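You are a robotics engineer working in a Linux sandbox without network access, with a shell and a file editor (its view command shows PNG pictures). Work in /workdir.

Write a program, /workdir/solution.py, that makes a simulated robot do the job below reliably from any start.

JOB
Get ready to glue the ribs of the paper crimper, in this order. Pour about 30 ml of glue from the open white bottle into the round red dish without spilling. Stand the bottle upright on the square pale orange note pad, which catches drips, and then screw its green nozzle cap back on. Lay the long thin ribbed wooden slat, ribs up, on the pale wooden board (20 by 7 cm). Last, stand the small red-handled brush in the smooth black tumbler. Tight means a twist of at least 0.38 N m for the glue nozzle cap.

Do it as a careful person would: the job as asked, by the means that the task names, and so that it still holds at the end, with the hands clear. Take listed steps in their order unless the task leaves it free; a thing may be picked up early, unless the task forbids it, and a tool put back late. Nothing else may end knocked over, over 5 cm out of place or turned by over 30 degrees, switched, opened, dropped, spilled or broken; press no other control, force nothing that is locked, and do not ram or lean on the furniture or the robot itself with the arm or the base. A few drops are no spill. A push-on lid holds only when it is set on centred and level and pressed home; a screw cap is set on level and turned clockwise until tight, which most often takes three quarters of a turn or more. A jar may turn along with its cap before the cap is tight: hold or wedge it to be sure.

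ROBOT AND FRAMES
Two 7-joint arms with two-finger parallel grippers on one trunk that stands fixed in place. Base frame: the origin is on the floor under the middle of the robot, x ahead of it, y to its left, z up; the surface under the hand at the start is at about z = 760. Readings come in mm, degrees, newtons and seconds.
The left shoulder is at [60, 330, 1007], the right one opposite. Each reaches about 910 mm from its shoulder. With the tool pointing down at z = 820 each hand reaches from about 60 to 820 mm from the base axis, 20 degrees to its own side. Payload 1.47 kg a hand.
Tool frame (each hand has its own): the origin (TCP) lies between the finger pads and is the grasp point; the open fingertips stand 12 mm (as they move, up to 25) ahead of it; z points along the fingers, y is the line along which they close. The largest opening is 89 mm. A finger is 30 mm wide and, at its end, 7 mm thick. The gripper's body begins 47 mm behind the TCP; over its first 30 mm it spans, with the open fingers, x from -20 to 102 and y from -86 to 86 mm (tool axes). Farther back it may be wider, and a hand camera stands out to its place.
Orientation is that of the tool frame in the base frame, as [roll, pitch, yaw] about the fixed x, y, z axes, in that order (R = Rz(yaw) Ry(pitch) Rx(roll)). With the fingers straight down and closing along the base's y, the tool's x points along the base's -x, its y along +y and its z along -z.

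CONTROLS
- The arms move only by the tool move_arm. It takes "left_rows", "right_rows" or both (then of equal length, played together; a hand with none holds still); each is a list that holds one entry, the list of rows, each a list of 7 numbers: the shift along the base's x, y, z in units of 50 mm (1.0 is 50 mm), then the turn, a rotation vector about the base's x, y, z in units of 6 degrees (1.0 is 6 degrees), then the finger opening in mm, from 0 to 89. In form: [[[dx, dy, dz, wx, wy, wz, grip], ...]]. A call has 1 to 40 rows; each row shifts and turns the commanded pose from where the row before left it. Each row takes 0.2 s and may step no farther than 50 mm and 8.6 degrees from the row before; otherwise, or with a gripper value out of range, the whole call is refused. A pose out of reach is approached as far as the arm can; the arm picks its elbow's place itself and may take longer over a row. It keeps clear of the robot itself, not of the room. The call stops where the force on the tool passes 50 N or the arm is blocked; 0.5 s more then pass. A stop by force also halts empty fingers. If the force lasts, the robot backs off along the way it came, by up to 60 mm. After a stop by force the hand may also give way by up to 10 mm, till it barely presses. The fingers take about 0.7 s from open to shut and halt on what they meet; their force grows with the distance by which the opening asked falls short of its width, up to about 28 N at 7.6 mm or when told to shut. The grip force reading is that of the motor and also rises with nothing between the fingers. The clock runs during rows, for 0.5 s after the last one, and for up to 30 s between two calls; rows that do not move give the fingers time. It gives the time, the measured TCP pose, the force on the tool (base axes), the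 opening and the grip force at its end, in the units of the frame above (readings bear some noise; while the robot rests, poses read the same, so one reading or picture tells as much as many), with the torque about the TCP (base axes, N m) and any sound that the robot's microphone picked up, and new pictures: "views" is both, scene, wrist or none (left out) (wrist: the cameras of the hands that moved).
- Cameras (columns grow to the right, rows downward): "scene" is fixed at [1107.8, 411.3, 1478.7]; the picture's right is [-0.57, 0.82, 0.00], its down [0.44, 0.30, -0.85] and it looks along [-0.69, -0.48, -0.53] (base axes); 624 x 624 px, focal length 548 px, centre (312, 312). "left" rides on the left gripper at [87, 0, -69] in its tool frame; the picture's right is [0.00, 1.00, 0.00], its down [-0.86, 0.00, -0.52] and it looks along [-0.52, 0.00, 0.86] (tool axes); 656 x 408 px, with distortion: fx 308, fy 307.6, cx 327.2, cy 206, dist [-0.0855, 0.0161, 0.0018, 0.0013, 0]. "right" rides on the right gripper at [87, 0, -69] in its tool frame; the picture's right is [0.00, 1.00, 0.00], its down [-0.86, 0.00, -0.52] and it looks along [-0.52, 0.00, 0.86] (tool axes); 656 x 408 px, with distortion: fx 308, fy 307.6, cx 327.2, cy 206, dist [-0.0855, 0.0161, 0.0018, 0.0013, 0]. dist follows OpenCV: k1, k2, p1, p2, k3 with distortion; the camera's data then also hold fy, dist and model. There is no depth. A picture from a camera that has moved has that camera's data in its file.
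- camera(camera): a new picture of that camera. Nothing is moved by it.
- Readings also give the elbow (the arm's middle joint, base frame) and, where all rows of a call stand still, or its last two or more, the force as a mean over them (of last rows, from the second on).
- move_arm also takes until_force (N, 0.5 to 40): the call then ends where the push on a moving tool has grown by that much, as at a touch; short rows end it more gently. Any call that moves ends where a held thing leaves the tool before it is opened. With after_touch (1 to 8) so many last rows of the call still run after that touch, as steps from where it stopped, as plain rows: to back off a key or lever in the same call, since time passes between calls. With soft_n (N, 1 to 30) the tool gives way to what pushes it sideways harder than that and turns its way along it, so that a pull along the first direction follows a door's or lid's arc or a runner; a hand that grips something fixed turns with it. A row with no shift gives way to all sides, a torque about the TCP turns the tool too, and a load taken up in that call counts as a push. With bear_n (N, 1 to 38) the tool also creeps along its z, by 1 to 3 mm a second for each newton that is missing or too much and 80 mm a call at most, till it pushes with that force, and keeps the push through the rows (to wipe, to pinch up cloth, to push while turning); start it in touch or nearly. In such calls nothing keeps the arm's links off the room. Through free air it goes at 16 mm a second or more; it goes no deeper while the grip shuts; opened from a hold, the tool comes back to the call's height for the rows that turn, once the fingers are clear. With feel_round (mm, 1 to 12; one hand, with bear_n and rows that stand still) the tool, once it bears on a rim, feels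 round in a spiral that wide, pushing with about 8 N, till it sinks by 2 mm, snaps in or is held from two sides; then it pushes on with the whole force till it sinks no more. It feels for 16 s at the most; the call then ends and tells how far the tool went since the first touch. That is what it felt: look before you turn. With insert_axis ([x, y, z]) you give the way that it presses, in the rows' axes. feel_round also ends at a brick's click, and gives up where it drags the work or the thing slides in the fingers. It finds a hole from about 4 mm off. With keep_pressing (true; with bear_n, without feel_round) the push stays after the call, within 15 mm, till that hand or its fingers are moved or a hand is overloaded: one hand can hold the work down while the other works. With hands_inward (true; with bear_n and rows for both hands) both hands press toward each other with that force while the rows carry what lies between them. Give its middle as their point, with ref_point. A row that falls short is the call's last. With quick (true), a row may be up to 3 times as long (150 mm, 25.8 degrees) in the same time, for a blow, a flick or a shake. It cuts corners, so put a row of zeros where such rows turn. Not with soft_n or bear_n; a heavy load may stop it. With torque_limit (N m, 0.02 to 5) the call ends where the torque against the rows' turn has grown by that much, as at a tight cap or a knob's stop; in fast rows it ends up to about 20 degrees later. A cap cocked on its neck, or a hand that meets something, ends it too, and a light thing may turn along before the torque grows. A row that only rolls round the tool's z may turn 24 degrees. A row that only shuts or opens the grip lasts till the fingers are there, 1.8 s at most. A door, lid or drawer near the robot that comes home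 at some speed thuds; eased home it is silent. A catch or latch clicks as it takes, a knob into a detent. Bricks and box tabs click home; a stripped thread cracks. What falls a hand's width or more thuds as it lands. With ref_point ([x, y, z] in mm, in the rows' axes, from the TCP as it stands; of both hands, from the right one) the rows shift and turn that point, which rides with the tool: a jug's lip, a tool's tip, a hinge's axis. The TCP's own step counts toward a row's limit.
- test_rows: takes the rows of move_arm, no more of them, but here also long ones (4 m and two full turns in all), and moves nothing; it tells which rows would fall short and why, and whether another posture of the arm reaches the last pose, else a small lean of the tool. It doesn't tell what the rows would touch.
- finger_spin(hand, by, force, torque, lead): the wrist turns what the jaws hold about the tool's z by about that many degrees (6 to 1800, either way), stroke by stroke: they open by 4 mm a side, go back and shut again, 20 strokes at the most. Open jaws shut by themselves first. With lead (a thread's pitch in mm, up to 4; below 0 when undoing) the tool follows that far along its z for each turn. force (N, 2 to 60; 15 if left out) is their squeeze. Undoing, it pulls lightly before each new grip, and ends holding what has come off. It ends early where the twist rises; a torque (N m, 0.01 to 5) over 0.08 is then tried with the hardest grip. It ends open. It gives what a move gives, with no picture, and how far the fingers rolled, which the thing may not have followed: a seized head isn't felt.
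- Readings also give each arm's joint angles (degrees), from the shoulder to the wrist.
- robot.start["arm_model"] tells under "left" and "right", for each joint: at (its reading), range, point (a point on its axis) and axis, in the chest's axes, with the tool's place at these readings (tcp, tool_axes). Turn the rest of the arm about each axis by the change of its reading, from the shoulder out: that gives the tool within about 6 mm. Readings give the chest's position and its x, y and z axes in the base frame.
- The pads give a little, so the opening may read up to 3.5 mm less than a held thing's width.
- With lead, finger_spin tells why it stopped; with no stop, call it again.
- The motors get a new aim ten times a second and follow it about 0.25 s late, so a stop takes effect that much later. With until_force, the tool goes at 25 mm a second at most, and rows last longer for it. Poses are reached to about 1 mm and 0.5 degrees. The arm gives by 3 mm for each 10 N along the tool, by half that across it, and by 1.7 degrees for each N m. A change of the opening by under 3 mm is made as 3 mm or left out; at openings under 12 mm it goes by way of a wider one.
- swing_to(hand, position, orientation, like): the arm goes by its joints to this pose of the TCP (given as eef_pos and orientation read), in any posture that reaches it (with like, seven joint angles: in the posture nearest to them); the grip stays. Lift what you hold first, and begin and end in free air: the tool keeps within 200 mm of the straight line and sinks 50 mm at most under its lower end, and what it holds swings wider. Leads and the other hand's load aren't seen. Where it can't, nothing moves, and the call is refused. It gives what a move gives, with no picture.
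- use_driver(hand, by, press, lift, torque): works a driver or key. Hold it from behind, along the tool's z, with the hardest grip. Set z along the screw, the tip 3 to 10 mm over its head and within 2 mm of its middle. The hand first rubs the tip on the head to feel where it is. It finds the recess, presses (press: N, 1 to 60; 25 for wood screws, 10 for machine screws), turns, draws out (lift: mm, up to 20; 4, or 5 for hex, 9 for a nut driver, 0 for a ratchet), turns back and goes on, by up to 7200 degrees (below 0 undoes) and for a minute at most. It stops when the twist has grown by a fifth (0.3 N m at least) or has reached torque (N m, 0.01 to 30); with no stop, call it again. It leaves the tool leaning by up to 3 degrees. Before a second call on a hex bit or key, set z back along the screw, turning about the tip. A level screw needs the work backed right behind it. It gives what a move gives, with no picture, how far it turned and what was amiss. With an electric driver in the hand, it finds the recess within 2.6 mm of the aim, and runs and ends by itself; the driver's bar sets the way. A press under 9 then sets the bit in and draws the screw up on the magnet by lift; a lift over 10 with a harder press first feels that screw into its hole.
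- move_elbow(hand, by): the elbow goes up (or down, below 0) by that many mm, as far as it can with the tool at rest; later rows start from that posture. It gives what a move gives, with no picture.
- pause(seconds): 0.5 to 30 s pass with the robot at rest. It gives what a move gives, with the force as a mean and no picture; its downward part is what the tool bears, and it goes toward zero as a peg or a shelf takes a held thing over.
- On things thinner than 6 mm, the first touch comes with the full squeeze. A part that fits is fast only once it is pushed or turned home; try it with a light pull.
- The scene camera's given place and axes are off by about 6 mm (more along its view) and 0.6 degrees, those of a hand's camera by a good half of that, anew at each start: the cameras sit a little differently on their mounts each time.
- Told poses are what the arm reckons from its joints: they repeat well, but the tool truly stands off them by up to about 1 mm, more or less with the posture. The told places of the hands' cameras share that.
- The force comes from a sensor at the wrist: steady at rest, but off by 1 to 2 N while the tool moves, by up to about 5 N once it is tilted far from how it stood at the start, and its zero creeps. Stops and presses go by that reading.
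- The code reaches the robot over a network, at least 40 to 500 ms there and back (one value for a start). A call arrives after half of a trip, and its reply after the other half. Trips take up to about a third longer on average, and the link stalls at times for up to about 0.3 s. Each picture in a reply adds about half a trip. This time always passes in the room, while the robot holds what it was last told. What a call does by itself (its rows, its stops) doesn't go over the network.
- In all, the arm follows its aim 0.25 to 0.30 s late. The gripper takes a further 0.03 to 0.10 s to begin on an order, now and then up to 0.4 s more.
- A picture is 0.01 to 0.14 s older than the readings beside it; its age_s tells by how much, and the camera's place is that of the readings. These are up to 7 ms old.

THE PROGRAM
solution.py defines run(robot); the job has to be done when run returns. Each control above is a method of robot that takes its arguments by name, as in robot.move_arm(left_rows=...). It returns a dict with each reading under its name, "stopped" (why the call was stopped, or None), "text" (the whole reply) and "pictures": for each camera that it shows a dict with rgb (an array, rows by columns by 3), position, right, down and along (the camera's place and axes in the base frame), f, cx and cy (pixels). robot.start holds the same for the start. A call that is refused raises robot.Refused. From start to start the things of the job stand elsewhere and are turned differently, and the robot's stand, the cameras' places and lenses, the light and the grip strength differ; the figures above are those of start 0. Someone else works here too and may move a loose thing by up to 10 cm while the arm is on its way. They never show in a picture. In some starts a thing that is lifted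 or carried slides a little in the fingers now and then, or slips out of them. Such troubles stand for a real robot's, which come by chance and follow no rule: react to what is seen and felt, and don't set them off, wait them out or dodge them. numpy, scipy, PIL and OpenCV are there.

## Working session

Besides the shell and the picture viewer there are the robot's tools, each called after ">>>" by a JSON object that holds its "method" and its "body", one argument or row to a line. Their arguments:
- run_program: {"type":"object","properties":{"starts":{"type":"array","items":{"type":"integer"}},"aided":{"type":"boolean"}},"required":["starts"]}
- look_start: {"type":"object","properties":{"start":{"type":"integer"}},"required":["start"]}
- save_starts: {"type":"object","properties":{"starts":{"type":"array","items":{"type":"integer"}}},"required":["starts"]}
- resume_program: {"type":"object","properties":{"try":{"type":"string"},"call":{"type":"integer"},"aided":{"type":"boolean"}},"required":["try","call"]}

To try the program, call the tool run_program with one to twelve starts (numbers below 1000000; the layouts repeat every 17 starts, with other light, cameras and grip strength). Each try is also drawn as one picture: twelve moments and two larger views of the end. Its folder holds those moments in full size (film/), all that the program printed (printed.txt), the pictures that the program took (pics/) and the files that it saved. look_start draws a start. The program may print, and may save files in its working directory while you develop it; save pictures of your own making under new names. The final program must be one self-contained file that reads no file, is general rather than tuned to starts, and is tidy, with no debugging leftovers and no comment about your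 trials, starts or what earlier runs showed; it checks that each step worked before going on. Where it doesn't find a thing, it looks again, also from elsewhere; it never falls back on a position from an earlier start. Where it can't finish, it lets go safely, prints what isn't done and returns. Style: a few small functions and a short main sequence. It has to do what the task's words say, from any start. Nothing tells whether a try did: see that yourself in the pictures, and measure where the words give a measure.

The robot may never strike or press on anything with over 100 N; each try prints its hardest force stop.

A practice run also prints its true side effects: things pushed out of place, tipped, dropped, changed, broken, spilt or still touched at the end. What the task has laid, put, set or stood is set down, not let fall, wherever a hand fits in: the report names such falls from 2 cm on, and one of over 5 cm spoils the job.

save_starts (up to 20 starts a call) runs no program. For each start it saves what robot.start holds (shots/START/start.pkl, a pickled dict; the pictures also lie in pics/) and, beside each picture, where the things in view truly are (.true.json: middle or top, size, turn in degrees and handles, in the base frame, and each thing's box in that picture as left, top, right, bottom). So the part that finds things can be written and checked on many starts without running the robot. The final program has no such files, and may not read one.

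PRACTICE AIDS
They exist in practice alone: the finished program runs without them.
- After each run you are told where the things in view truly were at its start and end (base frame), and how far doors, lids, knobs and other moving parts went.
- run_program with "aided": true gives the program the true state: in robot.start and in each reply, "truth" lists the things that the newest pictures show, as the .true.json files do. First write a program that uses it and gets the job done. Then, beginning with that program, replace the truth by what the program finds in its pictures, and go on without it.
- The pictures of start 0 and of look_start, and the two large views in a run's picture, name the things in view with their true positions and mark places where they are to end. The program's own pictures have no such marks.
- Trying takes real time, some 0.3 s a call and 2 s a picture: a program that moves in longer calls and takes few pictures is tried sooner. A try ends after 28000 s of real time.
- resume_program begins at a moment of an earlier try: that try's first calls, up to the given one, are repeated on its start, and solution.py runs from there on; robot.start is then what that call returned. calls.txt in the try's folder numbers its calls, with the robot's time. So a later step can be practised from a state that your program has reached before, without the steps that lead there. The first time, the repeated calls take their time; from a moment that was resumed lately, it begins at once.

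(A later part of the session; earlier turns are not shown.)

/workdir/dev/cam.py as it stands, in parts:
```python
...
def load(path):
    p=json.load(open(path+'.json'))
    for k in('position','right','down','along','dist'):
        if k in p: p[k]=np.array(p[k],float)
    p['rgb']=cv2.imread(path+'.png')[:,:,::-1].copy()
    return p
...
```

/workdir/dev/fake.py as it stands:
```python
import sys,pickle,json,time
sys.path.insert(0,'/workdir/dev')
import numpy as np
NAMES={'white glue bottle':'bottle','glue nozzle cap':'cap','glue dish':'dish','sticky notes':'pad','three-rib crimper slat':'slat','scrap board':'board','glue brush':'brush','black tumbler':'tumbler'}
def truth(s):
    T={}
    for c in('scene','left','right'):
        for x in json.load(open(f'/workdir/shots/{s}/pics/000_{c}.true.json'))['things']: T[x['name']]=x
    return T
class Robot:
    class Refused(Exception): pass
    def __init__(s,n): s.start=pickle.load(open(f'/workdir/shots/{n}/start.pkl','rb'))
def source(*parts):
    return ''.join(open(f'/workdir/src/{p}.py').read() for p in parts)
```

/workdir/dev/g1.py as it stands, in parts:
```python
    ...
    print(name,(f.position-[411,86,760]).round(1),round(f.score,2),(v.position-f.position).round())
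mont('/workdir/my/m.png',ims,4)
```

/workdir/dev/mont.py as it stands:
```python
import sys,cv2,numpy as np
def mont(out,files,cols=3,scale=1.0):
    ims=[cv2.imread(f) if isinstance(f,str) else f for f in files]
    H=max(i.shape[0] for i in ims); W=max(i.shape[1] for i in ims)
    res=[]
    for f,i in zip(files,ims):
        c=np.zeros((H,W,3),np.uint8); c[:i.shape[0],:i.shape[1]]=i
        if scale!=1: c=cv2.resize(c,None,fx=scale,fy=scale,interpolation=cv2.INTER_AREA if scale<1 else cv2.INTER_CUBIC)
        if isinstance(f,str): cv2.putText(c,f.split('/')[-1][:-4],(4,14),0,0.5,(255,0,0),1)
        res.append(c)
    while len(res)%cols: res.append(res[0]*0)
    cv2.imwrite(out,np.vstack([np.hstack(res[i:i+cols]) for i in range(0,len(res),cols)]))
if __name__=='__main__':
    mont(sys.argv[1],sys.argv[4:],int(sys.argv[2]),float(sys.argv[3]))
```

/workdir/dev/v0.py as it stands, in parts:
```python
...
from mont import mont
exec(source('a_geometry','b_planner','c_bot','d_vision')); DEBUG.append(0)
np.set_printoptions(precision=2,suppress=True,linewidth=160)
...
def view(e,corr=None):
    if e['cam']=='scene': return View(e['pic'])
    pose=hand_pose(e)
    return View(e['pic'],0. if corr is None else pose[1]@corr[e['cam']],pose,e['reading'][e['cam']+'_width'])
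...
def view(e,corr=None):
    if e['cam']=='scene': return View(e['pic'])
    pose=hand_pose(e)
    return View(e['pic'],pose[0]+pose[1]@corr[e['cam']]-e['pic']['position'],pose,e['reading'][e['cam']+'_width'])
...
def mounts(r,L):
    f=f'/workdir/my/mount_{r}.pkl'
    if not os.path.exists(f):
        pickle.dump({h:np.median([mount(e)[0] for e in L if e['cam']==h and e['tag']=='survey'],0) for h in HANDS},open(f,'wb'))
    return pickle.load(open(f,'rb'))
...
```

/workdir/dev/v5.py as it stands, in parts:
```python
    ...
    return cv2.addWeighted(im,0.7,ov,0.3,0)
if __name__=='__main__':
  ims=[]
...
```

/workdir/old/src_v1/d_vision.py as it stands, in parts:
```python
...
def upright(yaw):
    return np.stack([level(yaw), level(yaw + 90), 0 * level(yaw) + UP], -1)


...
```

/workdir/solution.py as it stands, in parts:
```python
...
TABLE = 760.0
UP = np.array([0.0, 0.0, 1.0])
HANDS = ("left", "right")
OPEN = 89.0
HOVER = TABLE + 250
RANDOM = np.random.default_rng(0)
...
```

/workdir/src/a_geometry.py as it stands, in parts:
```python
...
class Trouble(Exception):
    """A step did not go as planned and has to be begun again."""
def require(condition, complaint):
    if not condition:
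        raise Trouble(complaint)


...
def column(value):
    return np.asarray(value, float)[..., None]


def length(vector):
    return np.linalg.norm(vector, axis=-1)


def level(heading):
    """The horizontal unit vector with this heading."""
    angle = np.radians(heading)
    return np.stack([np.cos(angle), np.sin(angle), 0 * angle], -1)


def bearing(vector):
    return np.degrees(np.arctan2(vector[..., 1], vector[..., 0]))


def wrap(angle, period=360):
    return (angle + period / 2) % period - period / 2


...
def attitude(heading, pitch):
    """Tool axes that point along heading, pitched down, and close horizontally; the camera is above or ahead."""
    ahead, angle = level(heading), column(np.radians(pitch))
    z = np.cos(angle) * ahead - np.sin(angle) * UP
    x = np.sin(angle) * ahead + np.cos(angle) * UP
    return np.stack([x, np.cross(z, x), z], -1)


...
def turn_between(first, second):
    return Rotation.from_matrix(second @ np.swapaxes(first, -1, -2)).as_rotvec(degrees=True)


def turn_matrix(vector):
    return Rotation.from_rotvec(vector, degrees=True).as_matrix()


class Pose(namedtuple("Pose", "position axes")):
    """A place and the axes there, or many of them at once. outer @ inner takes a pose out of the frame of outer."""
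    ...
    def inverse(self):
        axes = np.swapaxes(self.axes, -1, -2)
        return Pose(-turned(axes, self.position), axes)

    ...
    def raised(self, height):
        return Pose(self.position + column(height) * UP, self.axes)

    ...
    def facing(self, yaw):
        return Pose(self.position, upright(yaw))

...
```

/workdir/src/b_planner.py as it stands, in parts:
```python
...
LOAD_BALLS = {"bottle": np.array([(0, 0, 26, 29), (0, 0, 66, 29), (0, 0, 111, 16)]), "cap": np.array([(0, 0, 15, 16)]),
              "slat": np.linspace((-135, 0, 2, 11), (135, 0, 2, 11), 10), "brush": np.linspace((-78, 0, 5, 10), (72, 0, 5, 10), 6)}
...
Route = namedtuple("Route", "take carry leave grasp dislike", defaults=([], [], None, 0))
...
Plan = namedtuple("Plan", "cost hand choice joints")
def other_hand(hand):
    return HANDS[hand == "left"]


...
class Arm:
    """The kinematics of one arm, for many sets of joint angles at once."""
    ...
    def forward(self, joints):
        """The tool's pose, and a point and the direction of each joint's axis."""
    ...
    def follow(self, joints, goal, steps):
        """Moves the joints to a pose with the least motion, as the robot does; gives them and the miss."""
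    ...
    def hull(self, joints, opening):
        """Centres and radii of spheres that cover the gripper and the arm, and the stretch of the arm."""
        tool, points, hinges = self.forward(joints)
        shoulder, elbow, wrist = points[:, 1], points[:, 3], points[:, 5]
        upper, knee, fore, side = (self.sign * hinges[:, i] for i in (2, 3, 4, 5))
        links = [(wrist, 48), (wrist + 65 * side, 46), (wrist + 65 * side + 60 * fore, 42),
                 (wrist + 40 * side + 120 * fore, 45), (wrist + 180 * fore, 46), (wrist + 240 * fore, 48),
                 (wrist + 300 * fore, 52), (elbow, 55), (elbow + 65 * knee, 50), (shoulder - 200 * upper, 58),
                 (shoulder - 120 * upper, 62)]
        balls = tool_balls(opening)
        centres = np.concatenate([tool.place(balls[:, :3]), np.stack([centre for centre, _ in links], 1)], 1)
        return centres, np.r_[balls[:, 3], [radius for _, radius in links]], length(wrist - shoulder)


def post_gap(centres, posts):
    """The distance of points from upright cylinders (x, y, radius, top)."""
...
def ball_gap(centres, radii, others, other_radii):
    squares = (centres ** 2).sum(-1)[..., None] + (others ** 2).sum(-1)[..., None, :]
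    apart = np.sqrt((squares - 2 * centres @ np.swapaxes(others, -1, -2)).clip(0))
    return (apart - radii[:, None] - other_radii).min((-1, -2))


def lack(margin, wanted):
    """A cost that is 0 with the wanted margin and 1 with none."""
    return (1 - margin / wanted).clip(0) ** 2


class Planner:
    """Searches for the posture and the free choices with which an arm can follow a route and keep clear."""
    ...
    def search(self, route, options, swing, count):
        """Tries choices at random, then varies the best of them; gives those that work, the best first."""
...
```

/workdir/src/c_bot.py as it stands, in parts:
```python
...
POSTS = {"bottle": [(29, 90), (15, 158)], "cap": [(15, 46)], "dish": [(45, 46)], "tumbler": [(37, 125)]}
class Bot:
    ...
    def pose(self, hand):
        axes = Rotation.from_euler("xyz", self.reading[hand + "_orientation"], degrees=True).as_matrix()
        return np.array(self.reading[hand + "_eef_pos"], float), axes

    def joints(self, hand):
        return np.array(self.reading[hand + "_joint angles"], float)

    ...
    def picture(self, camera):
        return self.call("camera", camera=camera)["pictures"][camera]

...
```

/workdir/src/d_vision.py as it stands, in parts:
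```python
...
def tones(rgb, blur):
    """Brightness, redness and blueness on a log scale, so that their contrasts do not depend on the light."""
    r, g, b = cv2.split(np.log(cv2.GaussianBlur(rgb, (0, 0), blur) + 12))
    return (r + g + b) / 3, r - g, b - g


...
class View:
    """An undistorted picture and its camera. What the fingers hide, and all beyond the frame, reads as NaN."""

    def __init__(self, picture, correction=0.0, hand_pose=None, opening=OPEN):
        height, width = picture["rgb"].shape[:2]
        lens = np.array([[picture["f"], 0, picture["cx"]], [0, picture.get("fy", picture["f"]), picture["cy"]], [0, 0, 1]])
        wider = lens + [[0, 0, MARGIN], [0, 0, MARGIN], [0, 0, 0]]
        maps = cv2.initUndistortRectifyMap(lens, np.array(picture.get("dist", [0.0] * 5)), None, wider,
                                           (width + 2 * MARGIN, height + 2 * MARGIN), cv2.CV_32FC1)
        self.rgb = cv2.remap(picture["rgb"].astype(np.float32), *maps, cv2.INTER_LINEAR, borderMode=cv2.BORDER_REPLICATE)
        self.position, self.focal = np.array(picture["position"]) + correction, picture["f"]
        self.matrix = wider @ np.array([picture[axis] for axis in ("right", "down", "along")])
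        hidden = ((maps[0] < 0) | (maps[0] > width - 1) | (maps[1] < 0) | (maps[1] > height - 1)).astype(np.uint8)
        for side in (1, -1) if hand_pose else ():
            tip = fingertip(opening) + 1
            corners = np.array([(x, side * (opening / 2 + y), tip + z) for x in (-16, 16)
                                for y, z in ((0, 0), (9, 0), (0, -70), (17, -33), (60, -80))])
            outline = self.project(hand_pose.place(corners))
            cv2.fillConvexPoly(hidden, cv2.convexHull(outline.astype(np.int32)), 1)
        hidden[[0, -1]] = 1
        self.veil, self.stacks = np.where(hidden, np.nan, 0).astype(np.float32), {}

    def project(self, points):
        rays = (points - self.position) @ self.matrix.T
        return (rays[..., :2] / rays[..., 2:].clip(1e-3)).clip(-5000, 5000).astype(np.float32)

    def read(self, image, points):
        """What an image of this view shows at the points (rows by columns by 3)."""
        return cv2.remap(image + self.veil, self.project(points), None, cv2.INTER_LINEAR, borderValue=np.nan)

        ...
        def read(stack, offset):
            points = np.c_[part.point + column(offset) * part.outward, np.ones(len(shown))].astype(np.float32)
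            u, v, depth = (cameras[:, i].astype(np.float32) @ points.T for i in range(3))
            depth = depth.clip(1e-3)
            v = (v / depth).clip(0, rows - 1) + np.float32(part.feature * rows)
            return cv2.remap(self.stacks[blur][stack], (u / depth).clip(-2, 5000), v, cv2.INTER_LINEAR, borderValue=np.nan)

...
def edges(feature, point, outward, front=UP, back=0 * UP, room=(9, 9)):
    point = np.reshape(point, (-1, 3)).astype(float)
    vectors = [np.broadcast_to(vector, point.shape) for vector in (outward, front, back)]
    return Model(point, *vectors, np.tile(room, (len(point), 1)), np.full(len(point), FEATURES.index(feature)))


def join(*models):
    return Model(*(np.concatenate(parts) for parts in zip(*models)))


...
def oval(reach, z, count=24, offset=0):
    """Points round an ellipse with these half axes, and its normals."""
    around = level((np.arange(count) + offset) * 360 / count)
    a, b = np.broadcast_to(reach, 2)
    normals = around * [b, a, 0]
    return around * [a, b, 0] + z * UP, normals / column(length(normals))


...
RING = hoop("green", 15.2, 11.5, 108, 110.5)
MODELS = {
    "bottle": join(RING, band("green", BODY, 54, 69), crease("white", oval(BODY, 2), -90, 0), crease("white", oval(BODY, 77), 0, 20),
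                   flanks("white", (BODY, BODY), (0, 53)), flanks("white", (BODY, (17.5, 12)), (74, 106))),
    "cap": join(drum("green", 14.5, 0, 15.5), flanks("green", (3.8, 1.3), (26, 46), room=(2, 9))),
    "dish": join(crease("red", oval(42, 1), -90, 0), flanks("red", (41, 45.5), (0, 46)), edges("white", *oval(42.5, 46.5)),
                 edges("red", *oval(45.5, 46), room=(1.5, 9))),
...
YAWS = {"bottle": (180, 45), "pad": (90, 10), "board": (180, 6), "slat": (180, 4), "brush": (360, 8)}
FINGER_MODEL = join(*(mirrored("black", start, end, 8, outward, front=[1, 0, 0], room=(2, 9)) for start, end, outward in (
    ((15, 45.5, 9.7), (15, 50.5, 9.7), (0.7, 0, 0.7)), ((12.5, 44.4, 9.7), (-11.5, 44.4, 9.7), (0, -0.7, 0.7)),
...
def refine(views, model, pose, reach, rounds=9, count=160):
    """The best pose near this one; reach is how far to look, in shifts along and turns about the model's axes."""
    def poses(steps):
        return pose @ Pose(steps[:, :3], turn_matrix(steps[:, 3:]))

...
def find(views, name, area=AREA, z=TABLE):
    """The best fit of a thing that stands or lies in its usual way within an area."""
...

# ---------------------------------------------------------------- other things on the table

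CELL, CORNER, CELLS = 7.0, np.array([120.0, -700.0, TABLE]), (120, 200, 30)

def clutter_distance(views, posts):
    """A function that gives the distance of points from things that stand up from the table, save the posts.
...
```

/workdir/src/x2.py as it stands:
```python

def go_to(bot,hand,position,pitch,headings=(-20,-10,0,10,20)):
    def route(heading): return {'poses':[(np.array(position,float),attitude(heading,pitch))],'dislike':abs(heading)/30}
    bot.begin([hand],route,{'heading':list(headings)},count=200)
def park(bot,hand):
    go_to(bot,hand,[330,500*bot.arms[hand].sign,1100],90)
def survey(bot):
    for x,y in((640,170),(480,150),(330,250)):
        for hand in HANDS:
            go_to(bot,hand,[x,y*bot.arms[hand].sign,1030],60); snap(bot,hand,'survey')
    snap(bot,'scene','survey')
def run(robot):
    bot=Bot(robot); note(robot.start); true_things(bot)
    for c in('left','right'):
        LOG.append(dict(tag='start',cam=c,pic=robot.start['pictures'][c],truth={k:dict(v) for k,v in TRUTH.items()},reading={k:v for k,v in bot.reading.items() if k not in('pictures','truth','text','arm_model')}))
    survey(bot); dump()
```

```bash
cd /workdir && python - <<'EOF'
s=open('/workdir/src/d_vision.py').read()
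s=s.replace('def __init__(self, picture, correction=0.0, hand_pose=None, opening=OPEN):','def __init__(self, picture, position, tool=None, opening=OPEN):')
s=s.replace('self.position, self.focal = np.array(picture["position"]) + correction, picture["f"]','self.position, self.focal = np.array(position), picture["f"]')
s=s.replace('if hand_pose else ()','if tool else ()').replace('hand_pose.place','tool.place')
s=s.replace('''FINGER_MODEL =''','''RIM = join(edges("white", *oval(42.5, 46.5, 72), room=(1.5, 1.5)), edges("red", *oval(45.5, 46, 72), room=(1.2, 9)))
FINGER_MODEL =''')
s=s.replace('''
# ---------------------------------------------------------------- other things on the table
''','''
DISH_RADIUS, DISH_FLOOR, PUDDLE_DEPTH = 38.0, 9.3, 5.0


def glue_amount(view, dish):
    """The ml of glue in the dish, by its bright edge, which first spreads over the floor and then climbs the wall."""
    way = np.arange(6, DISH_RADIUS + 16, 0.2)
    radius, depth = np.minimum(way, DISH_RADIUS), PUDDLE_DEPTH + (way - DISH_RADIUS).clip(0)
    around = level(bearing(dish.position - view.position) + np.r_[-50:-13, 14:51])
    shore = dish.position + column(DISH_FLOOR + depth) * UP + radius[:, None] * around[:, None]
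    light = view.read(tones(view.rgb, 0.7)[0], shore)
    drop = np.nan_to_num(light[:, :-10] - light[:, 10:])
    edge, strength = np.argmax(drop, 1) + 5, drop.max(1)
    return np.median(np.where(strength > 0.1, np.pi * radius[edge] ** 2 * depth[edge] / 1000, 0))


# ---------------------------------------------------------------- other things on the table
''')
open('/workdir/src/d_vision.py','w').write(s)
EOF
cat > dev/g2.py <<'EOF'
import sys,glob; sys.path.insert(0,'/workdir/dev')
from fake import source
from mont import mont
import cam
exec(source('a_geometry','b_planner','d_vision'))
ims=[]
for f in sorted(glob.glob('/workdir/runs/005_start12/pics/*right.png'))+sorted(glob.glob('/workdir/runs/004_start12/pics/*right.png')):
    p=cam.load(f[:-4]); v=View(p,p['position'])
    fit=refine([v],RIM,Pose(np.array([405,85,760.]),np.eye(3)),(8,8,8,0,0,0),12); dish=fit.pose
    if fit.score<0.3: continue
    way = np.arange(6, DISH_RADIUS + 16, 0.2)
    radius, depth = np.minimum(way, DISH_RADIUS), PUDDLE_DEPTH + (way - DISH_RADIUS).clip(0)
    around = level(bearing(dish.position - v.position) + np.r_[-60:61])
    shore = dish.position + column(DISH_FLOOR + depth) * UP + radius[:, None] * around[:, None]
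    light = v.read(tones(v.rgb, 0.7)[0], shore); drop = np.nan_to_num(light[:, :-10] - light[:, 10:])
    im=cv2.remap(v.rgb,v.project(shore),None,cv2.INTER_LINEAR)[:,:,::-1].clip(0,255).astype(np.uint8)
    for i,(e,s) in enumerate(zip(drop.argmax(1)+5,drop.max(1))):
        if i%3==0: im[i,e]=(0,0,255) if s>0.1 else (255,0,0)
    im=cv2.resize(np.ascontiguousarray(im.transpose(1,0,2)[::-1]),None,fx=1.5,fy=1.2); a=glue_amount(v,dish)
    cv2.putText(im,f'{f[-31:-28]} {f[-13:-10]} {a:.1f} {np.median(drop.max(1)):.2f}',(2,12),0,0.4,(255,0,0),1); ims.append(im)
mont('/workdir/my/m.png',ims,9)
EOF
cd dev; export OMP_NUM_THREADS=1 OPENBLAS_NUM_THREADS=1; python g2.py
```

```text
(no output)
```

View /workdir/my/m.png

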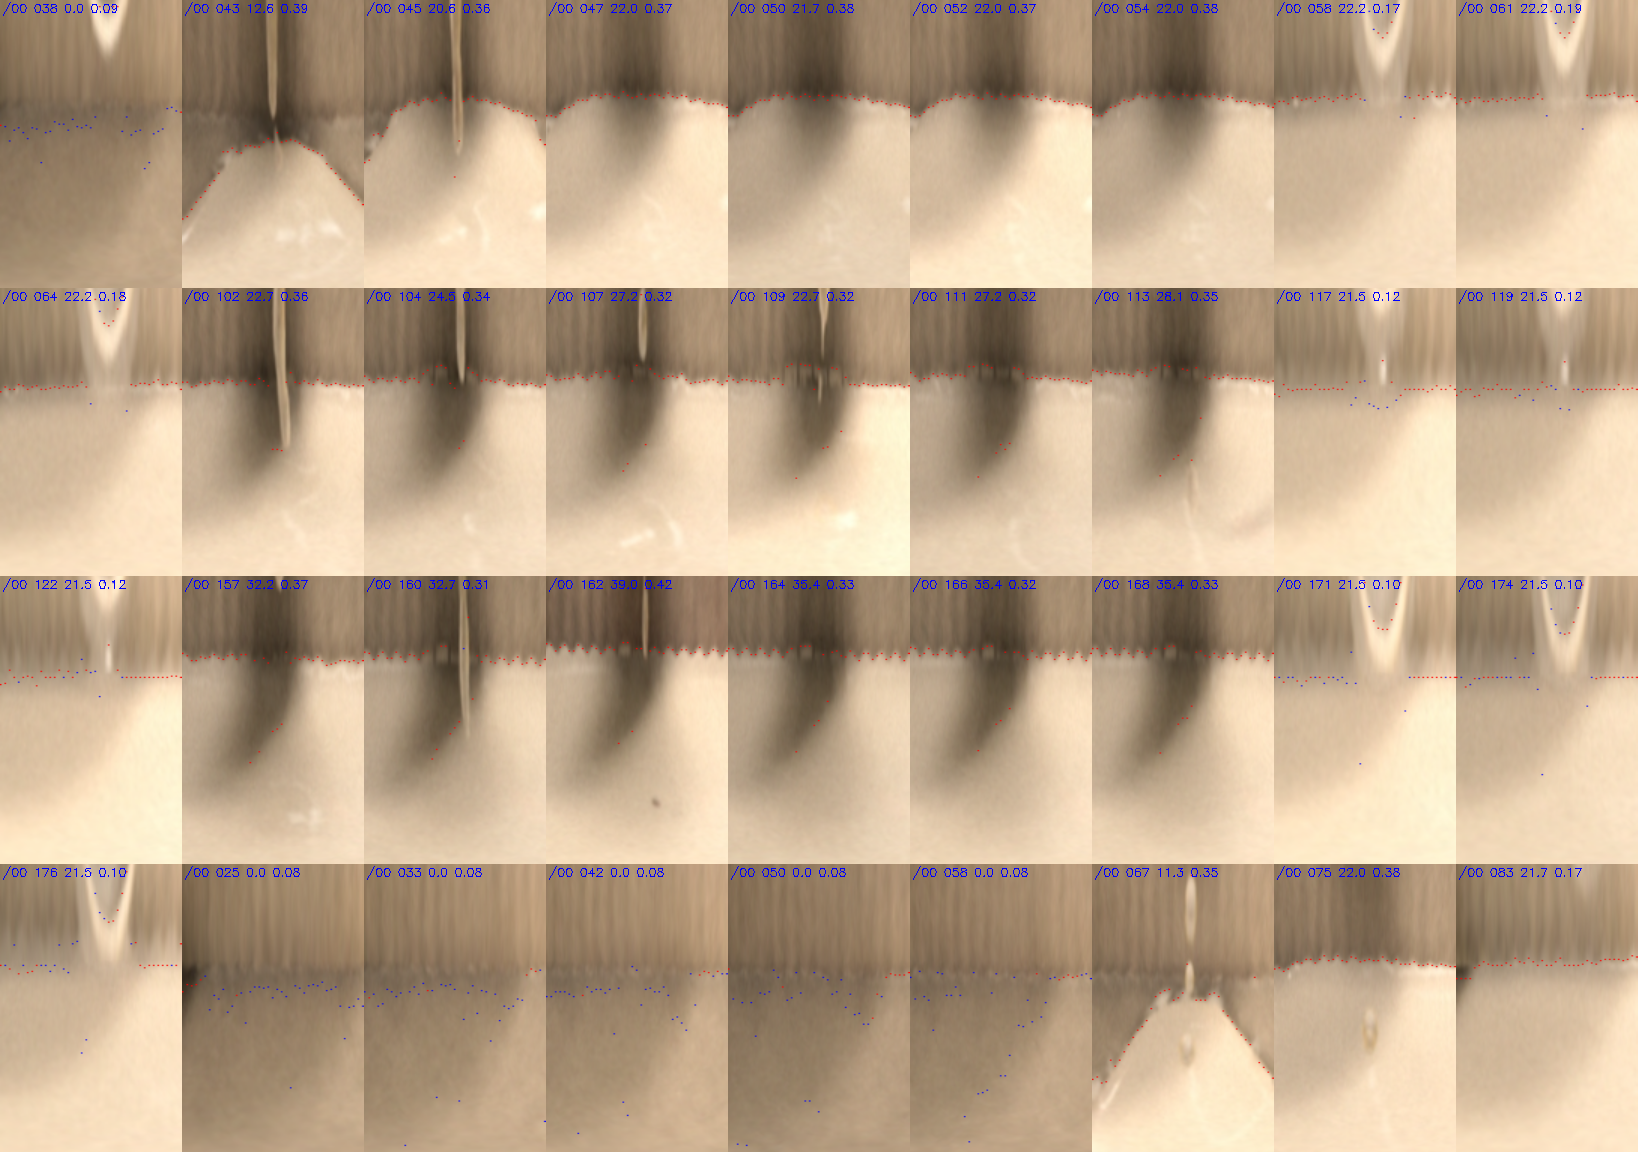

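```bash
cd /workdir && git mv 2>/dev/null; mv src/d_vision.py src/c_vision.py; rm src/c_bot.py src/routes.py src/x1.py src/x2.py
cat > src/d_bot.py <<'EOF'

# ---------------------------------------------------------------- driving the robot

Held = namedtuple("Held", "hand grasp")


class Things(dict):
    def __missing__(self, name):
        raise Trouble(f"the {name} was not found")


class Bot:
    """The robot with its newest readings, and what it knows of the things and of the job."""

    def __init__(self, robot):
        self.robot, self.reading = robot, dict(robot.start)
        self.arms = {hand: Arm(robot.start, hand) for hand in HANDS}
        self.grip, self.mounts = {hand: OPEN for hand in HANDS}, {hand: [] for hand in HANDS}
        self.things, self.held, self.glue = Things(), {}, 0.0
        self.clutter = lambda points: np.full(points.shape[:-1], 999.0)

    def call(self, control, **arguments):
        try:
            self.reading.update(getattr(self.robot, control)(**arguments))
        except self.robot.Refused as refusal:
            raise Trouble(f"{control} was refused: {refusal}") from refusal

    def pose(self, hand):
        axes = Rotation.from_euler("xyz", self.reading[hand + "_orientation"], degrees=True).as_matrix()
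        return Pose(np.array(self.reading[hand + "_eef_pos"], float), axes)

    def joints(self, hand):
        return np.array(self.reading[hand + "_joint angles"], float)

    def width(self, hand):
        return self.reading[hand + "_width"]

    def load(self, hand):
        return next((name for name, held in self.held.items() if held.hand == hand), None)

    def where(self, name):
        if name not in self.held:
            return self.things[name]
        return self.pose(self.held[name].hand) @ self.held[name].grasp.inverse()

    def posts(self, names):
        standing = [(self.things[name].position, POSTS[name]) for name in names if name in self.things and name not in self.held]
        return [(x, y, radius, z + height) for (x, y, z), posts in standing for radius, height in posts]

    def hull(self, hand):
        """Centres and radii of spheres that cover an arm and its load."""
        (centres,), radii, _ = self.arms[hand].hull(self.joints(hand)[None], self.width(hand))
        name = self.load(hand)
        if name is None:
            return centres, radii
        return np.r_[centres, self.where(name).place(LOAD_BALLS[name][:, :3])], np.r_[radii, LOAD_BALLS[name][:, 3]]

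    def move(self, hand, *poses, step=40, turn=8, **options):
        """Moves along straight legs and tells whether it was stopped. Without options, not arriving is trouble."""
        rows = []
        for start, end in zip((self.pose(hand),) + poses, poses):
            shift, spin = end.position - start.position, turn_between(start.axes, end.axes)
            count = int(max(length(shift) / step, length(spin) / turn)) + 1
            rows += [[*(shift / count / 50).tolist(), *(spin / count / 6).tolist(), float(self.grip[hand])]] * count
        for first in range(0, len(rows), 40):
            self.call("move_arm", **{hand + "_rows": [rows[first:first + 40]]}, **options)
            if self.reading["stopped"]:
                break
        miss = poses[-1].inverse() @ self.pose(hand)
        arrived = length(miss.position) < 8 and length(turn_between(np.eye(3), miss.axes)) < 4
        require(options or arrived, f"the {hand} hand did not arrive: {self.reading['stopped']}")
        return bool(self.reading["stopped"])

    def jaws(self, hand, opening):
        self.grip[hand] = opening
        self.call("move_arm", **{hand + "_rows": [[[0, 0, 0, 0, 0, 0, float(opening)]]]})

    def view(self, hand):
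        """A new picture. The first ones also tell, by the open fingers in them, where the camera truly sits."""
        self.call("camera", camera=hand)
        picture, tool = self.reading["pictures"][hand], self.pose(hand)
        if len(self.mounts[hand]) < 3:
            told = View(picture, picture["position"])
            fingers = refine([told], FINGER_MODEL, tool, (6, 6, 6, 0, 0, 0), 12).pose
            self.mounts[hand].append((told.position - fingers.position) @ tool.axes)
        return View(picture, tool.position + tool.axes @ np.median(self.mounts[hand], 0), tool, self.width(hand))

    def plans(self, hands, route, options, swing=True, count=600, **how):
        """The ways to follow a route with one of these hands, the best first."""
        found = [Plan(cost, hand, choice, joints) for hand in hands
                 for cost, choice, joints in Planner(self, hand, **how).search(route, options, swing, count)]
        require(found, "no way was found that is in reach and clear")
        return sorted(found, key=lambda plan: plan.cost)

    def begin(self, hands, route, options, **how):
        """Swings the best of these hands to the beginning of a route; gives that hand and the choice for the route."""
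        for plan in self.plans(hands, route, options, **how)[:8]:
            start = route(**plan.choice).take[0]
            angles = Rotation.from_matrix(start.axes).as_euler("xyz", degrees=True)
            with suppress(Trouble):
                self.call("swing_to", hand=plan.hand, position=start.position.tolist(), orientation=angles.tolist(),
                          like=plan.joints.tolist())
                require(length(self.pose(plan.hand).position - start.position) < 10, "the swing was cut short")
                return plan.hand, plan.choice
        raise Trouble("the arm cannot swing there")

EOF
cat > src/e_routes.py <<'EOF'

# ---------------------------------------------------------------- routes
# Each gives a function from free choices (numbers, or arrays of them) to a Route, and the values of those choices.

HEADINGS = np.arange(-180, 180, 10)
CAMERA = Pose(np.array([87.0, 0, -69]), turn_matrix(-31 * LEFT))
BOTTLE_HEIGHTS, BOTTLE_REACH = [0, 72, 108, 109, 126], [29, 29, 13, 15, 11.5]
NECK_TOP, CAP_SEAT = 126, 114
PAD_TOP, BOARD_TOP, TUMBLER_FLOOR, BRUSH_END = 10, 12, 5, 82.5
SAFE_TILT = 55
APPROACH = 100


def approach(pose, back=APPROACH):
    """The poses that lead from high above, and then along the fingers, to a grasp."""
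    before = pose.back(back)
    return [before.at(np.maximum(before.position[..., 2], HOVER)), before, pose]


def transfer(bot, name, source, grasp, height, path, back, dislike):
    """Takes a thing from its source unless it is held, lifts it, carries it along a path and leaves it at the end."""
    take = [] if name in bot.held else approach(source @ grasp)
    if name in bot.held:
        source, grasp = bot.where(name), bot.held[name].grasp
    carry = [pose @ grasp for pose in [source.at(TABLE + height)] + path]
    return Route(take, carry, approach(carry[-1], back)[1::-1], grasp, dislike)


def pouring(dish, heading, tilt):
    """The pose of the bottle with its lip over the dish's middle, as low as the dish's rim and the table allow."""
    heights = np.arange(NECK_TOP + 1)
    bulge = np.interp(heights, BOTTLE_HEIGHTS, BOTTLE_REACH) - BOTTLE_REACH[-1]
    sine, cosine = np.sin(np.radians(tilt)), np.cos(np.radians(tilt))
    behind, below = (NECK_TOP - heights) * sine - bulge * cosine, (NECK_TOP - heights) * cosine + bulge * sine
    lip = Pose(np.max(np.clip(109 - behind, 25, 58) + below) * UP, turn_matrix(tilt * LEFT))
    return dish.facing(heading) @ lip @ Pose(-np.array([BOTTLE_REACH[-1], 0, NECK_TOP]), np.eye(3))


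def bottle_route(bot, by_dish):
    def route(side, skew, pitch, spout, stand):
        source, height = bot.where("bottle"), 150
        source = source if "bottle" in bot.held else source.facing(source.yaw + side + skew)
        goal, path = bot.things["pad"].raised(PAD_TOP).facing(stand), []
        if by_dish:
            path = [pouring(bot.things["dish"], spout, tilt) for tilt in (0, SAFE_TILT, SAFE_TILT, 80, 105)]
            path[:2] = path[0].at(TABLE + height), path[1].raised(40)
            path += path[2::-1]
        turns = abs(wrap(spout - source.yaw)) + abs(wrap(stand - spout)) if by_dish else abs(wrap(stand - source.yaw))
        return transfer(bot, "bottle", source, Pose(56 * UP, attitude(0 * pitch, pitch)), height,
                        path + [goal.at(TABLE + height), goal], 70, (skew / 25) ** 2 + abs(pitch - 25) / 30 + turns / 600)
    return route, {"side": [0, 180], "skew": np.arange(-30, 31, 5), "pitch": [20, 25, 30, 35], "spout": HEADINGS, "stand": HEADINGS}


def hold_route(bot):
    """Holds the standing bottle low and by the fingertips, which leaves room above it for the other hand."""
    def route(side, skew, pitch):
        bottle, grasp = bot.things["bottle"], Pose(np.array([-10, 0, 52]), attitude(0 * pitch, pitch))
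        return Route(approach(bottle.facing(bottle.yaw + side + skew) @ grasp), dislike=(skew / 12) ** 2 + abs(pitch - 15) / 3)
    return route, {"side": [0, 180], "skew": np.arange(-20, 21, 5), "pitch": [12, 15, 18]}


CAP_GRASP = Pose(26.5 * UP, attitude(0, 90))


def cap_route(bot):
    def route(heading):
        return transfer(bot, "cap", bot.things["cap"].facing(heading), CAP_GRASP, 200, [], 0, 0)
    return route, {"heading": HEADINGS}


def screw_route(bot, holder):
    """Comes down on the neck and makes a stroke, with the camera away from the holding hand's or straight over it."""
    def route(side):
        seat, heading = bot.things["bottle"].raised(CAP_SEAT), bot.pose(holder).yaw + side
        return Route(approach(seat.facing(heading + 45) @ CAP_GRASP) + [seat.facing(heading - 45) @ CAP_GRASP])
    return route, {"side": [0, 180]}


def slat_route(bot):
    def route(side, along, lean, end, slide, height):
        slat, board = bot.things["slat"], bot.things["board"]
        goal = board.facing(board.yaw + end) @ Pose(column(slide) * AHEAD + BOARD_TOP * UP, np.eye(3))
        grasp = Pose(column(along) * AHEAD + 24.5 * UP, attitude(0 * lean, 90 + lean))
        return transfer(bot, "slat", slat.facing(slat.yaw + side), grasp, height, [goal.at(TABLE + height), goal], 40,
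                        (along / 60) ** 2 + (lean / 8) ** 2 + (slide / 15) ** 2 + height / 500)
    return route, {"side": [0, 180], "along": np.arange(-80, 81, 10), "lean": [0, 0, 0, -6, 6, -12, 12], "end": [0, 180],
                   "slide": [0, 0, 0, -10, 10, -20, 20], "height": [50, 100, 150, 190]}


def brush_route(bot):
    """Takes the brush by its metal band and stands it up with the bristles on top."""
    def route(side, lean, heading):
        grasp = Pose(np.array([47, 0, 5]), attitude(side, 90 + np.where(side, -lean, lean))).back(20)
        goal = Pose(bot.things["tumbler"].position + (TUMBLER_FLOOR + BRUSH_END) * UP, attitude(heading, 0))
        goal = goal @ Pose(-5 * UP, np.eye(3))
        return transfer(bot, "brush", bot.things["brush"], grasp, 260, [goal.raised(150), goal], 50, abs(lean - 10) / 20)
    return route, {"side": [0, 180], "lean": [0, 5, 10, 15, 20, 25], "heading": HEADINGS}


def lookout_route(bot, hand, point):
    """Points a camera at a place, with a line of sight past the other arm and the tall things."""
    centres, radii = bot.hull(other_hand(hand))

    def route(heading, pitch, distance):
        eye = Pose(point, attitude(heading, pitch)).back(column(distance))
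        sight = eye.place(np.linspace(0, distance - 90, 12, axis=-1)[..., None] * UP)
        gap = np.minimum(ball_gap(sight, np.zeros(12), centres, radii), post_gap(sight, bot.posts(POSTS)).min(-1))
        return Route([eye @ CAMERA.inverse()], dislike=6 * lack(gap.clip(-20), 45) + distance / 400)
    return route, {"heading": HEADINGS, "pitch": [40, 50, 60], "distance": [330, 400, 470, 540, 610]}

EOF
cat > src/f_steps.py <<'EOF'

# ---------------------------------------------------------------- looking about

STATIONS = np.array([(640, 170, 1030), (480, 150, 1030), (330, 250, 1030)])
PARKING = np.array([330, 500, 1100])
RESTS = {"bottle": [PAD_TOP], "slat": [BOARD_TOP]}
FOUND, SEEN = 0.4, 0.25


def go_to(bot, hand, position, pitch):
    def route(heading):
        return Route([Pose(position, attitude(heading, pitch))], dislike=abs(heading) / 30)
    bot.begin([hand], route, {"heading": np.arange(-20, 21, 10)}, count=200)


def park(bot, hand):
    place = PARKING * [1, bot.arms[hand].sign, 1]
    if length(bot.pose(hand).position - place) > 10:
        go_to(bot, hand, place, 90)


def survey(bot, spread=0):
    """Looks over the table with the free hands, from places that vary by spread, and notes where the things are."""
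    free, views = [hand for hand in HANDS if not bot.load(hand)], []
    for station in STATIONS:
        for side in HANDS:
            hand = side if side in free else other_hand(side)
            with suppress(Trouble):
                go_to(bot, hand, station * [1, bot.arms[side].sign, 1] + spread * RANDOM.uniform((-1, -1, 0), 1), 60)
                views.append(bot.view(hand))
    for hand in free:
        park(bot, hand)
    for name in MODELS:
        if name not in bot.held and not (name == "cap" and is_capped(bot)):
            fit = max((find(views, name, z=TABLE + z) for z in [0] + RESTS.get(name, [])), key=lambda fit: fit.score)
            if fit.score > FOUND:
                bot.things[name] = fit.pose
    bot.things["bottle"] = refine(views, MODELS["bottle"], bot.things["bottle"], (2, 2, 0, 0, 0, 60)).pose
    bot.clutter = clutter_distance(views, bot.posts(POSTS))


def watch(bot, hand, name):
    """Checks that a thing is still where it was, and notes its place more exactly."""
    fit = refine([bot.view(hand)], MODELS[name], bot.things[name], (9, 9, 0, 0, 0, 3))
    require(fit.score > SEEN, f"the {name} is not where it was")
    bot.things[name] = fit.pose


def watch_from_aside(bot, hand, name, height):
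    """Has this free hand check the place of a thing that the working hand's own camera cannot see."""
    bot.begin([hand], *lookout_route(bot, hand, bot.things[name].raised(height).position), count=400)
    watch(bot, hand, name)
    park(bot, hand)


def regard(bot, name):
    """Checks that a thing is still held, and notes how it sits in the fingers."""
    hand = bot.held[name].hand
    fit = refine([bot.view(hand)], MODELS[name], bot.where(name), (6, 0, 6, 0, 4, 0), 12)
    require(bot.width(hand) > GRIPS[name].least, f"the {name} has slipped out")
    if fit.score > SEEN:
        bot.held[name] = Held(hand, fit.pose.inverse() @ bot.pose(hand))


# ---------------------------------------------------------------- handling things

Grip = namedtuple("Grip", "opening least most flat")
GRIPS = {"bottle": Grip(OPEN, 36, 52, False), "cap": Grip(56, 26, 32, False),
         "slat": Grip(36, 16, 23, True), "brush": Grip(36, 12, 19, True)}


def touch_down(bot, hand, goal, slack=7):
    """Lowers a hand till it bears on something, which has to be at about the goal."""
    early = bot.move(hand, goal.raised(slack + 3), step=5, until_force=5)
    touched = not early and bot.move(hand, goal.raised(-slack), step=2, until_force=3)
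    require(touched, f"the {hand} hand met something too soon" if early else f"the {hand} hand met nothing")


def seize(bot, hand, name, route, choice):
    """Closes in on a thing, looking at it anew on the way, and shuts the fingers on it."""
    grip = GRIPS[name]
    for back in (APPROACH, 65, 35, 15 * grip.flat):
        watch(bot, hand, name)
        bot.grip[hand] = grip.opening
        bot.move(hand, route(**choice).take[-1].back(back), step=30)
    if grip.flat:
        touch_down(bot, hand, route(**choice).take[-1])
        bot.move(hand, bot.pose(hand).raised(2))
    bot.jaws(hand, 0)
    require(grip.least < bot.width(hand) < grip.most, f"the fingers did not close on the {name}")


def take(bot, name, route, options, hands=HANDS, count=600, **how):
    """Picks a thing up unless it is held, and lifts it; gives the hand and the choice for the rest of the route."""
    how.update(handled=name, opening=GRIPS[name].opening, count=count)
    if name in bot.held:
        _, hand, choice, _ = bot.plans([bot.held[name].hand], route, options, swing=False, **how)[0]
    else:
        hand, choice = bot.begin(hands, route, options, **how)
        seize(bot, hand, name, route, choice)
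        planned = route(**choice)
        bot.held[name] = Held(hand, planned.grasp @ planned.take[-1].inverse() @ bot.pose(hand))
    bot.move(hand, route(**choice).carry[0], step=25)
    regard(bot, name)
    return hand, choice


def release(bot, hand, name, back):
    """Opens the fingers and draws them back."""
    bot.things[name] = bot.where(name)
    bot.held.pop(name, None)
    bot.jaws(hand, GRIPS[name].opening + 6 * GRIPS[name].flat)
    bot.move(hand, bot.pose(hand).back(back), step=20)


def clear_away(bot, hand):
    """Takes an empty hand up and to its side."""
    pose = bot.pose(hand)
    bot.move(hand, pose.at(max(pose.position[2], HOVER)))
    bot.jaws(hand, OPEN)
    park(bot, hand)


def offset(bot, name, base):
    """How far a thing is from the middle of its base, along and across that."""
    return abs((bot.things[base].inverse() @ bot.where(name)).position[:2])


# ---------------------------------------------------------------- the glue

DOSE, AFTERFLOW = 30.0, 1.5


def pour_glue(bot):
    if bot.glue > DOSE - 2 * AFTERFLOW:
        return
    route, options = bottle_route(bot, by_dish=True)
    hand, choice = take(bot, "bottle", route, options, count=1500, into="dish")

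    def tip(tilt, lift=0, turn=6):
        pose = pouring(bot.things["dish"], choice["spout"], tilt).raised(lift)
        bot.move(hand, pose @ bot.held["bottle"].grasp, step=25, turn=turn)

    bot.move(hand, route(**choice).carry[1], step=25, turn=6)
    over_dish = bot.pose(hand)
    try:
        for lift in (40, 0):
            tip(SAFE_TILT, lift)
            watch(bot, hand, "dish")
        regard(bot, "bottle")
        meter_out(bot, hand, tip)
    finally:
        tip(SAFE_TILT)
        bot.call("pause", seconds=3)
        tip(SAFE_TILT, 40)
        bot.move(hand, over_dish, step=25, turn=6)


def meter_out(bot, hand, tip):
    """Tilts the bottle on, ever more slowly, till the dish holds the dose."""
    tilt, amounts, dish = SAFE_TILT, [0, 0], bot.things["dish"]
    while min(amounts[-2:]) < DOSE - AFTERFLOW:
        require(tilt < 110, "no more glue comes out")
        tilt += 1.5 if not max(amounts) else 0.35
        tip(tilt, turn=0.5)
        view = bot.view(hand)
        dish = refine([view], RIM, dish, (3, 3, 2, 0, 0, 0), 16).pose
        amounts.append(glue_amount(view, dish))
        bot.glue = amounts[-1]


def is_on_pad(bot):
    return "bottle" not in bot.held and bot.things["bottle"].position[2] > TABLE + PAD_TOP / 2 and length(offset(bot, "bottle", "pad")) < 14


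def stand_bottle(bot):
    if is_on_pad(bot):
        return
    route, options = bottle_route(bot, by_dish=False)
    hand, choice = take(bot, "bottle", route, options)
    bot.move(hand, route(**choice).carry[-2], step=25, turn=6)
    regard(bot, "bottle")
    bot.move(hand, route(**choice).carry[-1].raised(50), step=25)
    touch_down(bot, hand, route(**choice).carry[-1])
    watch_from_aside(bot, other_hand(hand), "pad", PAD_TOP)
    require(length(offset(bot, "bottle", "pad")) < 10, "the bottle is not in the middle of the pad")
    release(bot, hand, "bottle", 70)
    bot.things["bottle"] = bot.things["bottle"].at(TABLE + PAD_TOP).facing(choice["stand"])
    watch(bot, hand, "bottle")
    require(is_on_pad(bot), "the bottle does not stand on the pad")
    clear_away(bot, hand)


# ---------------------------------------------------------------- the cap

TWIST = 0.5


def is_capped(bot):
    return "cap" in bot.things and "cap" not in bot.held and bot.things["cap"].position[2] > TABLE + CAP_SEAT


def screw_cap(bot):
    hold, options = hold_route(bot)
    capper = bot.held["cap"].hand if "cap" in bot.held else other_hand(bot.plans(HANDS, hold, options, handled="bottle")[0].hand)
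    if not is_capped(bot):
        take(bot, "cap", *cap_route(bot), hands=[capper])
        park(bot, capper)
    holder, choice = bot.begin([other_hand(capper)], hold, options, handled="bottle")
    seize(bot, holder, "bottle", hold, choice)
    watch(bot, holder, "bottle")
    _, choice = bot.begin([capper], *screw_route(bot, holder), handled="bottle", opening=40, room=15)
    heading = bot.pose(holder).yaw + choice["side"]
    set_cap_on(bot, capper, heading + 45)
    tighten(bot, capper, heading)
    release(bot, capper, "cap", APPROACH)
    clear_away(bot, capper)
    release(bot, holder, "bottle", APPROACH)
    watch(bot, holder, "cap")
    clear_away(bot, holder)


def set_cap_on(bot, hand, heading):
    for height in (45, 10):
        regard(bot, "cap")
        bot.move(hand, bot.things["bottle"].raised(NECK_TOP + height).facing(heading) @ bot.held["cap"].grasp, step=20)
        fit = refine([bot.view(hand)], RING, bot.things["bottle"], (5, 5, 0, 0, 0, 0))
        require(fit.score > SEEN / 2, "the bottle's neck does not show")
        bot.things["bottle"] = fit.pose
    touch_down(bot, hand, bot.things["bottle"].raised(CAP_SEAT + 2.5).facing(heading) @ bot.held["cap"].grasp, 5)


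def tighten(bot, hand, heading):
    """Turns the cap clockwise, a quarter turn at a time, till it twice withstands the twist."""
    cap, grasp, stops = bot.where("cap"), bot.held.pop("cap").grasp, 0
    bot.things["cap"] = cap
    for _ in range(10):
        goal = (cap.facing(heading - 45) @ grasp).at(bot.pose(hand).position[2])
        stops = stops + 1 if bot.move(hand, goal, turn=2 if stops else 5, bear_n=5, torque_limit=TWIST) else 0
        bot.jaws(hand, 40)
        if stops == 2:
            bot.things["cap"] = bot.things["bottle"].raised(CAP_SEAT)
            return
        bot.move(hand, cap.facing(heading + 45) @ grasp)
        bot.jaws(hand, 0)
    raise Trouble("the cap does not get tight")


# ---------------------------------------------------------------- the slat and the brush

def is_on_board(bot):
    return "slat" not in bot.held and bot.things["slat"].position[2] > TABLE + BOARD_TOP / 2 and all(offset(bot, "slat", "board") < (45, 12))


def lay_slat(bot):
    if is_on_board(bot):
        return
    route, options = slat_route(bot)
    hand, choice = take(bot, "slat", route, options)
    bot.move(hand, route(**choice).carry[-2], step=30)
    regard(bot, "slat")
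    for height in (50, 20):
        watch(bot, hand, "board")
        bot.move(hand, route(**choice).carry[-1].raised(height), step=25)
    watch(bot, hand, "board")
    touch_down(bot, hand, route(**choice).carry[-1])
    release(bot, hand, "slat", APPROACH)
    bot.things["slat"] = bot.things["slat"].at(TABLE + BOARD_TOP).facing(bot.things["slat"].yaw)
    for name in ("slat", "board"):
        watch(bot, hand, name)
    require(is_on_board(bot), "the slat does not lie on the board")
    clear_away(bot, hand)


def stand_brush(bot):
    route, options = brush_route(bot)
    hand, choice = take(bot, "brush", route, options, into="tumbler")
    bot.move(hand, route(**choice).carry[-2], step=30)
    regard(bot, "brush")
    touch_down(bot, hand, route(**choice).carry[-1], 10)
    watch_from_aside(bot, other_hand(hand), "tumbler", 125)
    require(length(offset(bot, "brush", "tumbler")) < 25, "the brush is not in the tumbler")
    release(bot, hand, "brush", 50)
    clear_away(bot, hand)


# ---------------------------------------------------------------- the job

STEPS = [(pour_glue, "pour the glue into the dish"), (stand_bottle, "stand the bottle on the pad"),
         (screw_cap, "screw the cap on"), (lay_slat, "lay the slat on the board"), (stand_brush, "stand the brush in the tumbler")]
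ATTEMPTS = 6


def back_off(bot):
    """Takes the hands out of the work, the higher one first; what they still carry, they keep."""
    for hand in sorted(HANDS, key=lambda hand: -bot.pose(hand).position[2]):
        name, pose = bot.load(hand), bot.pose(hand)
        if name and bot.width(hand) < GRIPS[name].least:
            del bot.held[name]
        with suppress(Trouble):
            if bot.load(hand):
                bot.move(hand, pose.at(max(pose.position[2], HOVER + 50 * (name == "brush"))), step=25)
                continue
            bot.jaws(hand, np.clip(bot.width(hand) + 16, bot.grip[hand], OPEN))
            if pose.position[2] < HOVER - 10:
                bot.move(hand, pose.back(70), step=20)
            clear_away(bot, hand)


def attempt(bot, step):
    """Tries a step till it has worked, with a new look at the table after each trouble."""
    for number in range(ATTEMPTS):
        try:
            if number or not bot.things:
                survey(bot, 15 * number)
            step(bot)
            return True
        except Trouble as trouble:
            print(f"{step.__name__}: {trouble}")
            back_off(bot)
    return False


def run(robot):
    bot = Bot(robot)
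    for index, (step, _) in enumerate(STEPS):
        if not attempt(bot, step):
            print("Not done:", "; ".join(words for _, words in STEPS[index:]))
            return
    print(f"Done, with about {bot.glue:.0f} ml of glue in the dish.")
EOF
cat > dev/p4.py <<'EOF'
from fake import *
exec(source('a_geometry','b_planner','c_vision','d_bot','e_routes','f_steps'))
def put(b,h,joints,w=None):
    b.reading[h+'_joint angles']=joints; t=b.arms[h].forward(joints[None])[0]
    b.reading[h+'_eef_pos']=t.position[0]; b.reading[h+'_orientation']=Rotation.from_matrix(t.axes[0]).as_euler('xyz',degrees=True)
    if w: b.reading[h+'_width']=w
def walk(b,h,poses):
    j=b.joints(h)[None]
    for g in poses:
        s=b.arms[h].forward(j)[0]; tr=turn_between(s.axes[0],g.axes)
        for k in np.linspace(0,1,14)[1:]:
            j,_=b.arms[h].follow(j,Pose(s.position+k*(g.position-s.position),(turn_matrix(k*tr)@s.axes[0])[None]),3)
    put(b,h,j[0])
def setup(s,jit=0):
    b=Bot(Robot(s)); T=truth(s)
    for k,n in NAMES.items():
        x=T[k]; b.things[n]=Pose(np.array([*x['centre'][:2],760.]),upright(x['yaw']))
    b.parked={}
    for h,sg in(('left',1),('right',-1)):
        pl=b.plans([h],lambda hd:Route([Pose(PARKING*[1,sg,1.],attitude(hd,90))]),{'hd':[0]},count=200)[0]
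        put(b,h,pl.joints); b.parked[h]=pl.joints
    return b
def show(tag,f):
    t=time.time()
    try:
        pl=f()[0]; print(f'  {tag:7s} {time.time()-t:.1f}s cost {pl.cost:.2f} {pl.hand}',{k:int(v) for k,v in pl.choice.items()},pl.joints.round().astype(int)); return pl
    except Trouble as e: print('  ',tag,'FAIL',time.time()-t)
def repark(b):
    b.held.clear()
    for h in HANDS: put(b,h,b.parked[h],OPEN)
def layout(s):
    b=setup(s); t=b.things; print(s)
    r,o=bottle_route(b,True); pl=show('bottle',lambda:b.plans(HANDS,r,o,handled='bottle',into='dish',count=1500))
    if pl:
        R=r(**pl.choice); h=pl.hand; put(b,h,pl.joints,40); walk(b,h,R.take+R.carry[:-2]); b.held['bottle']=Held(h,R.grasp)
        r,o=bottle_route(b,False); pl=show('stand',lambda:b.plans([h],r,o,swing=False,handled='bottle'))
    if pl:
        walk(b,h,r(**pl.choice).carry); g=other_hand(h)
        show('look',lambda:b.plans([g],*lookout_route(b,g,t['pad'].raised(10).position),count=400))
    t['bottle']=t['pad'].raised(10).facing(pl.choice['stand'] if pl else 0); repark(b)
    r,o=hold_route(b); pl=show('hold',lambda:b.plans(HANDS,r,o,handled='bottle'))
    if pl:
        h=pl.hand; g=other_hand(h)
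        show('cap',lambda:b.plans([g],*cap_route(b),opening=56,handled='cap'))
        put(b,h,pl.joints,40); walk(b,h,r(**pl.choice).take)
        show('cap2',lambda:b.plans([g],*cap_route(b),opening=56,handled='cap'))
        t.pop('cap'); show('screw',lambda:b.plans([g],*screw_route(b,h),handled='bottle',opening=40,room=15))
    repark(b)
    show('slat',lambda:b.plans(HANDS,*slat_route(b),opening=36,handled='slat'))
    for d in(0,180):
        t['brush']=t['brush'].facing(t['brush'].yaw+d); r,o=brush_route(b); repark(b)
        pl=show('brush',lambda:b.plans(HANDS,r,o,opening=36,into='tumbler',handled='brush'))
        if pl:
            R=r(**pl.choice); h=pl.hand; put(b,h,pl.joints,16); walk(b,h,R.take+R.carry); b.held['brush']=Held(h,R.grasp); g=other_hand(h)
            show('look',lambda:b.plans([g],*lookout_route(b,g,t['tumbler'].raised(125).position),count=400))
if __name__=='__main__':
    for s in map(int,sys.argv[1:]): layout(s)
EOF
cd dev; export OMP_NUM_THREADS=1 OPENBLAS_NUM_THREADS=1; python p4.py 0
```

```text
0
  bottle  2.2s cost 0.80 right {'side': 180, 'skew': -10, 'pitch': 30, 'spout': 130, 'stand': 120} [   5   40    8   68   47  102 -119]
  stand   0.2s cost 0.00 right {'side': 180, 'skew': 0, 'pitch': 25, 'spout': -80, 'stand': 130} [  14   -3   14  134   60   79 -132]
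  look    0.2s cost 1.92 left {'heading': -130, 'pitch': 40, 'distance': 330} [ 134  -87 -107   59   -5  116 -109]
  hold    0.3s cost 0.35 right {'side': 0, 'skew': 0, 'pitch': 15} [   3   38   21   84   56   94 -121]
  cap     0.2s cost 0.17 left {'heading': -70} [ 21   9  29 101  -4  72 -19]
  cap2    0.4s cost 4.32 left {'heading': 170} [  10   10   40  101   -7   72 -138]
  screw   0.2s cost 0.57 left {'side': 0} [-15 -17  39 123  11  71  14]
  slat    0.5s cost 0.49 right {'side': 0, 'along': -20, 'lean': 0, 'end': 0, 'slide': 0, 'height': 50} [  7  39 -12  55   8  86 -90]
  brush   1.3s cost 0.62 right {'side': 180, 'lean': 10, 'heading': -150} [ 81 -69 -42 145 -31  89 -49]
  look    0.2s cost 1.04 left {'heading': -60, 'pitch': 50, 'distance': 330} [ -13  -37  -44  152   42   85 -120]
  brush   1.3s cost 1.18 left {'side': 180, 'lean': 10, 'heading': -150} [ 14 -13  47 122  13  58 -17]
  look    0.2s cost 1.12 right {'heading': 100, 'pitch': 60, 'distance': 330} [  45    3  -13  116   72   59 -108]
```

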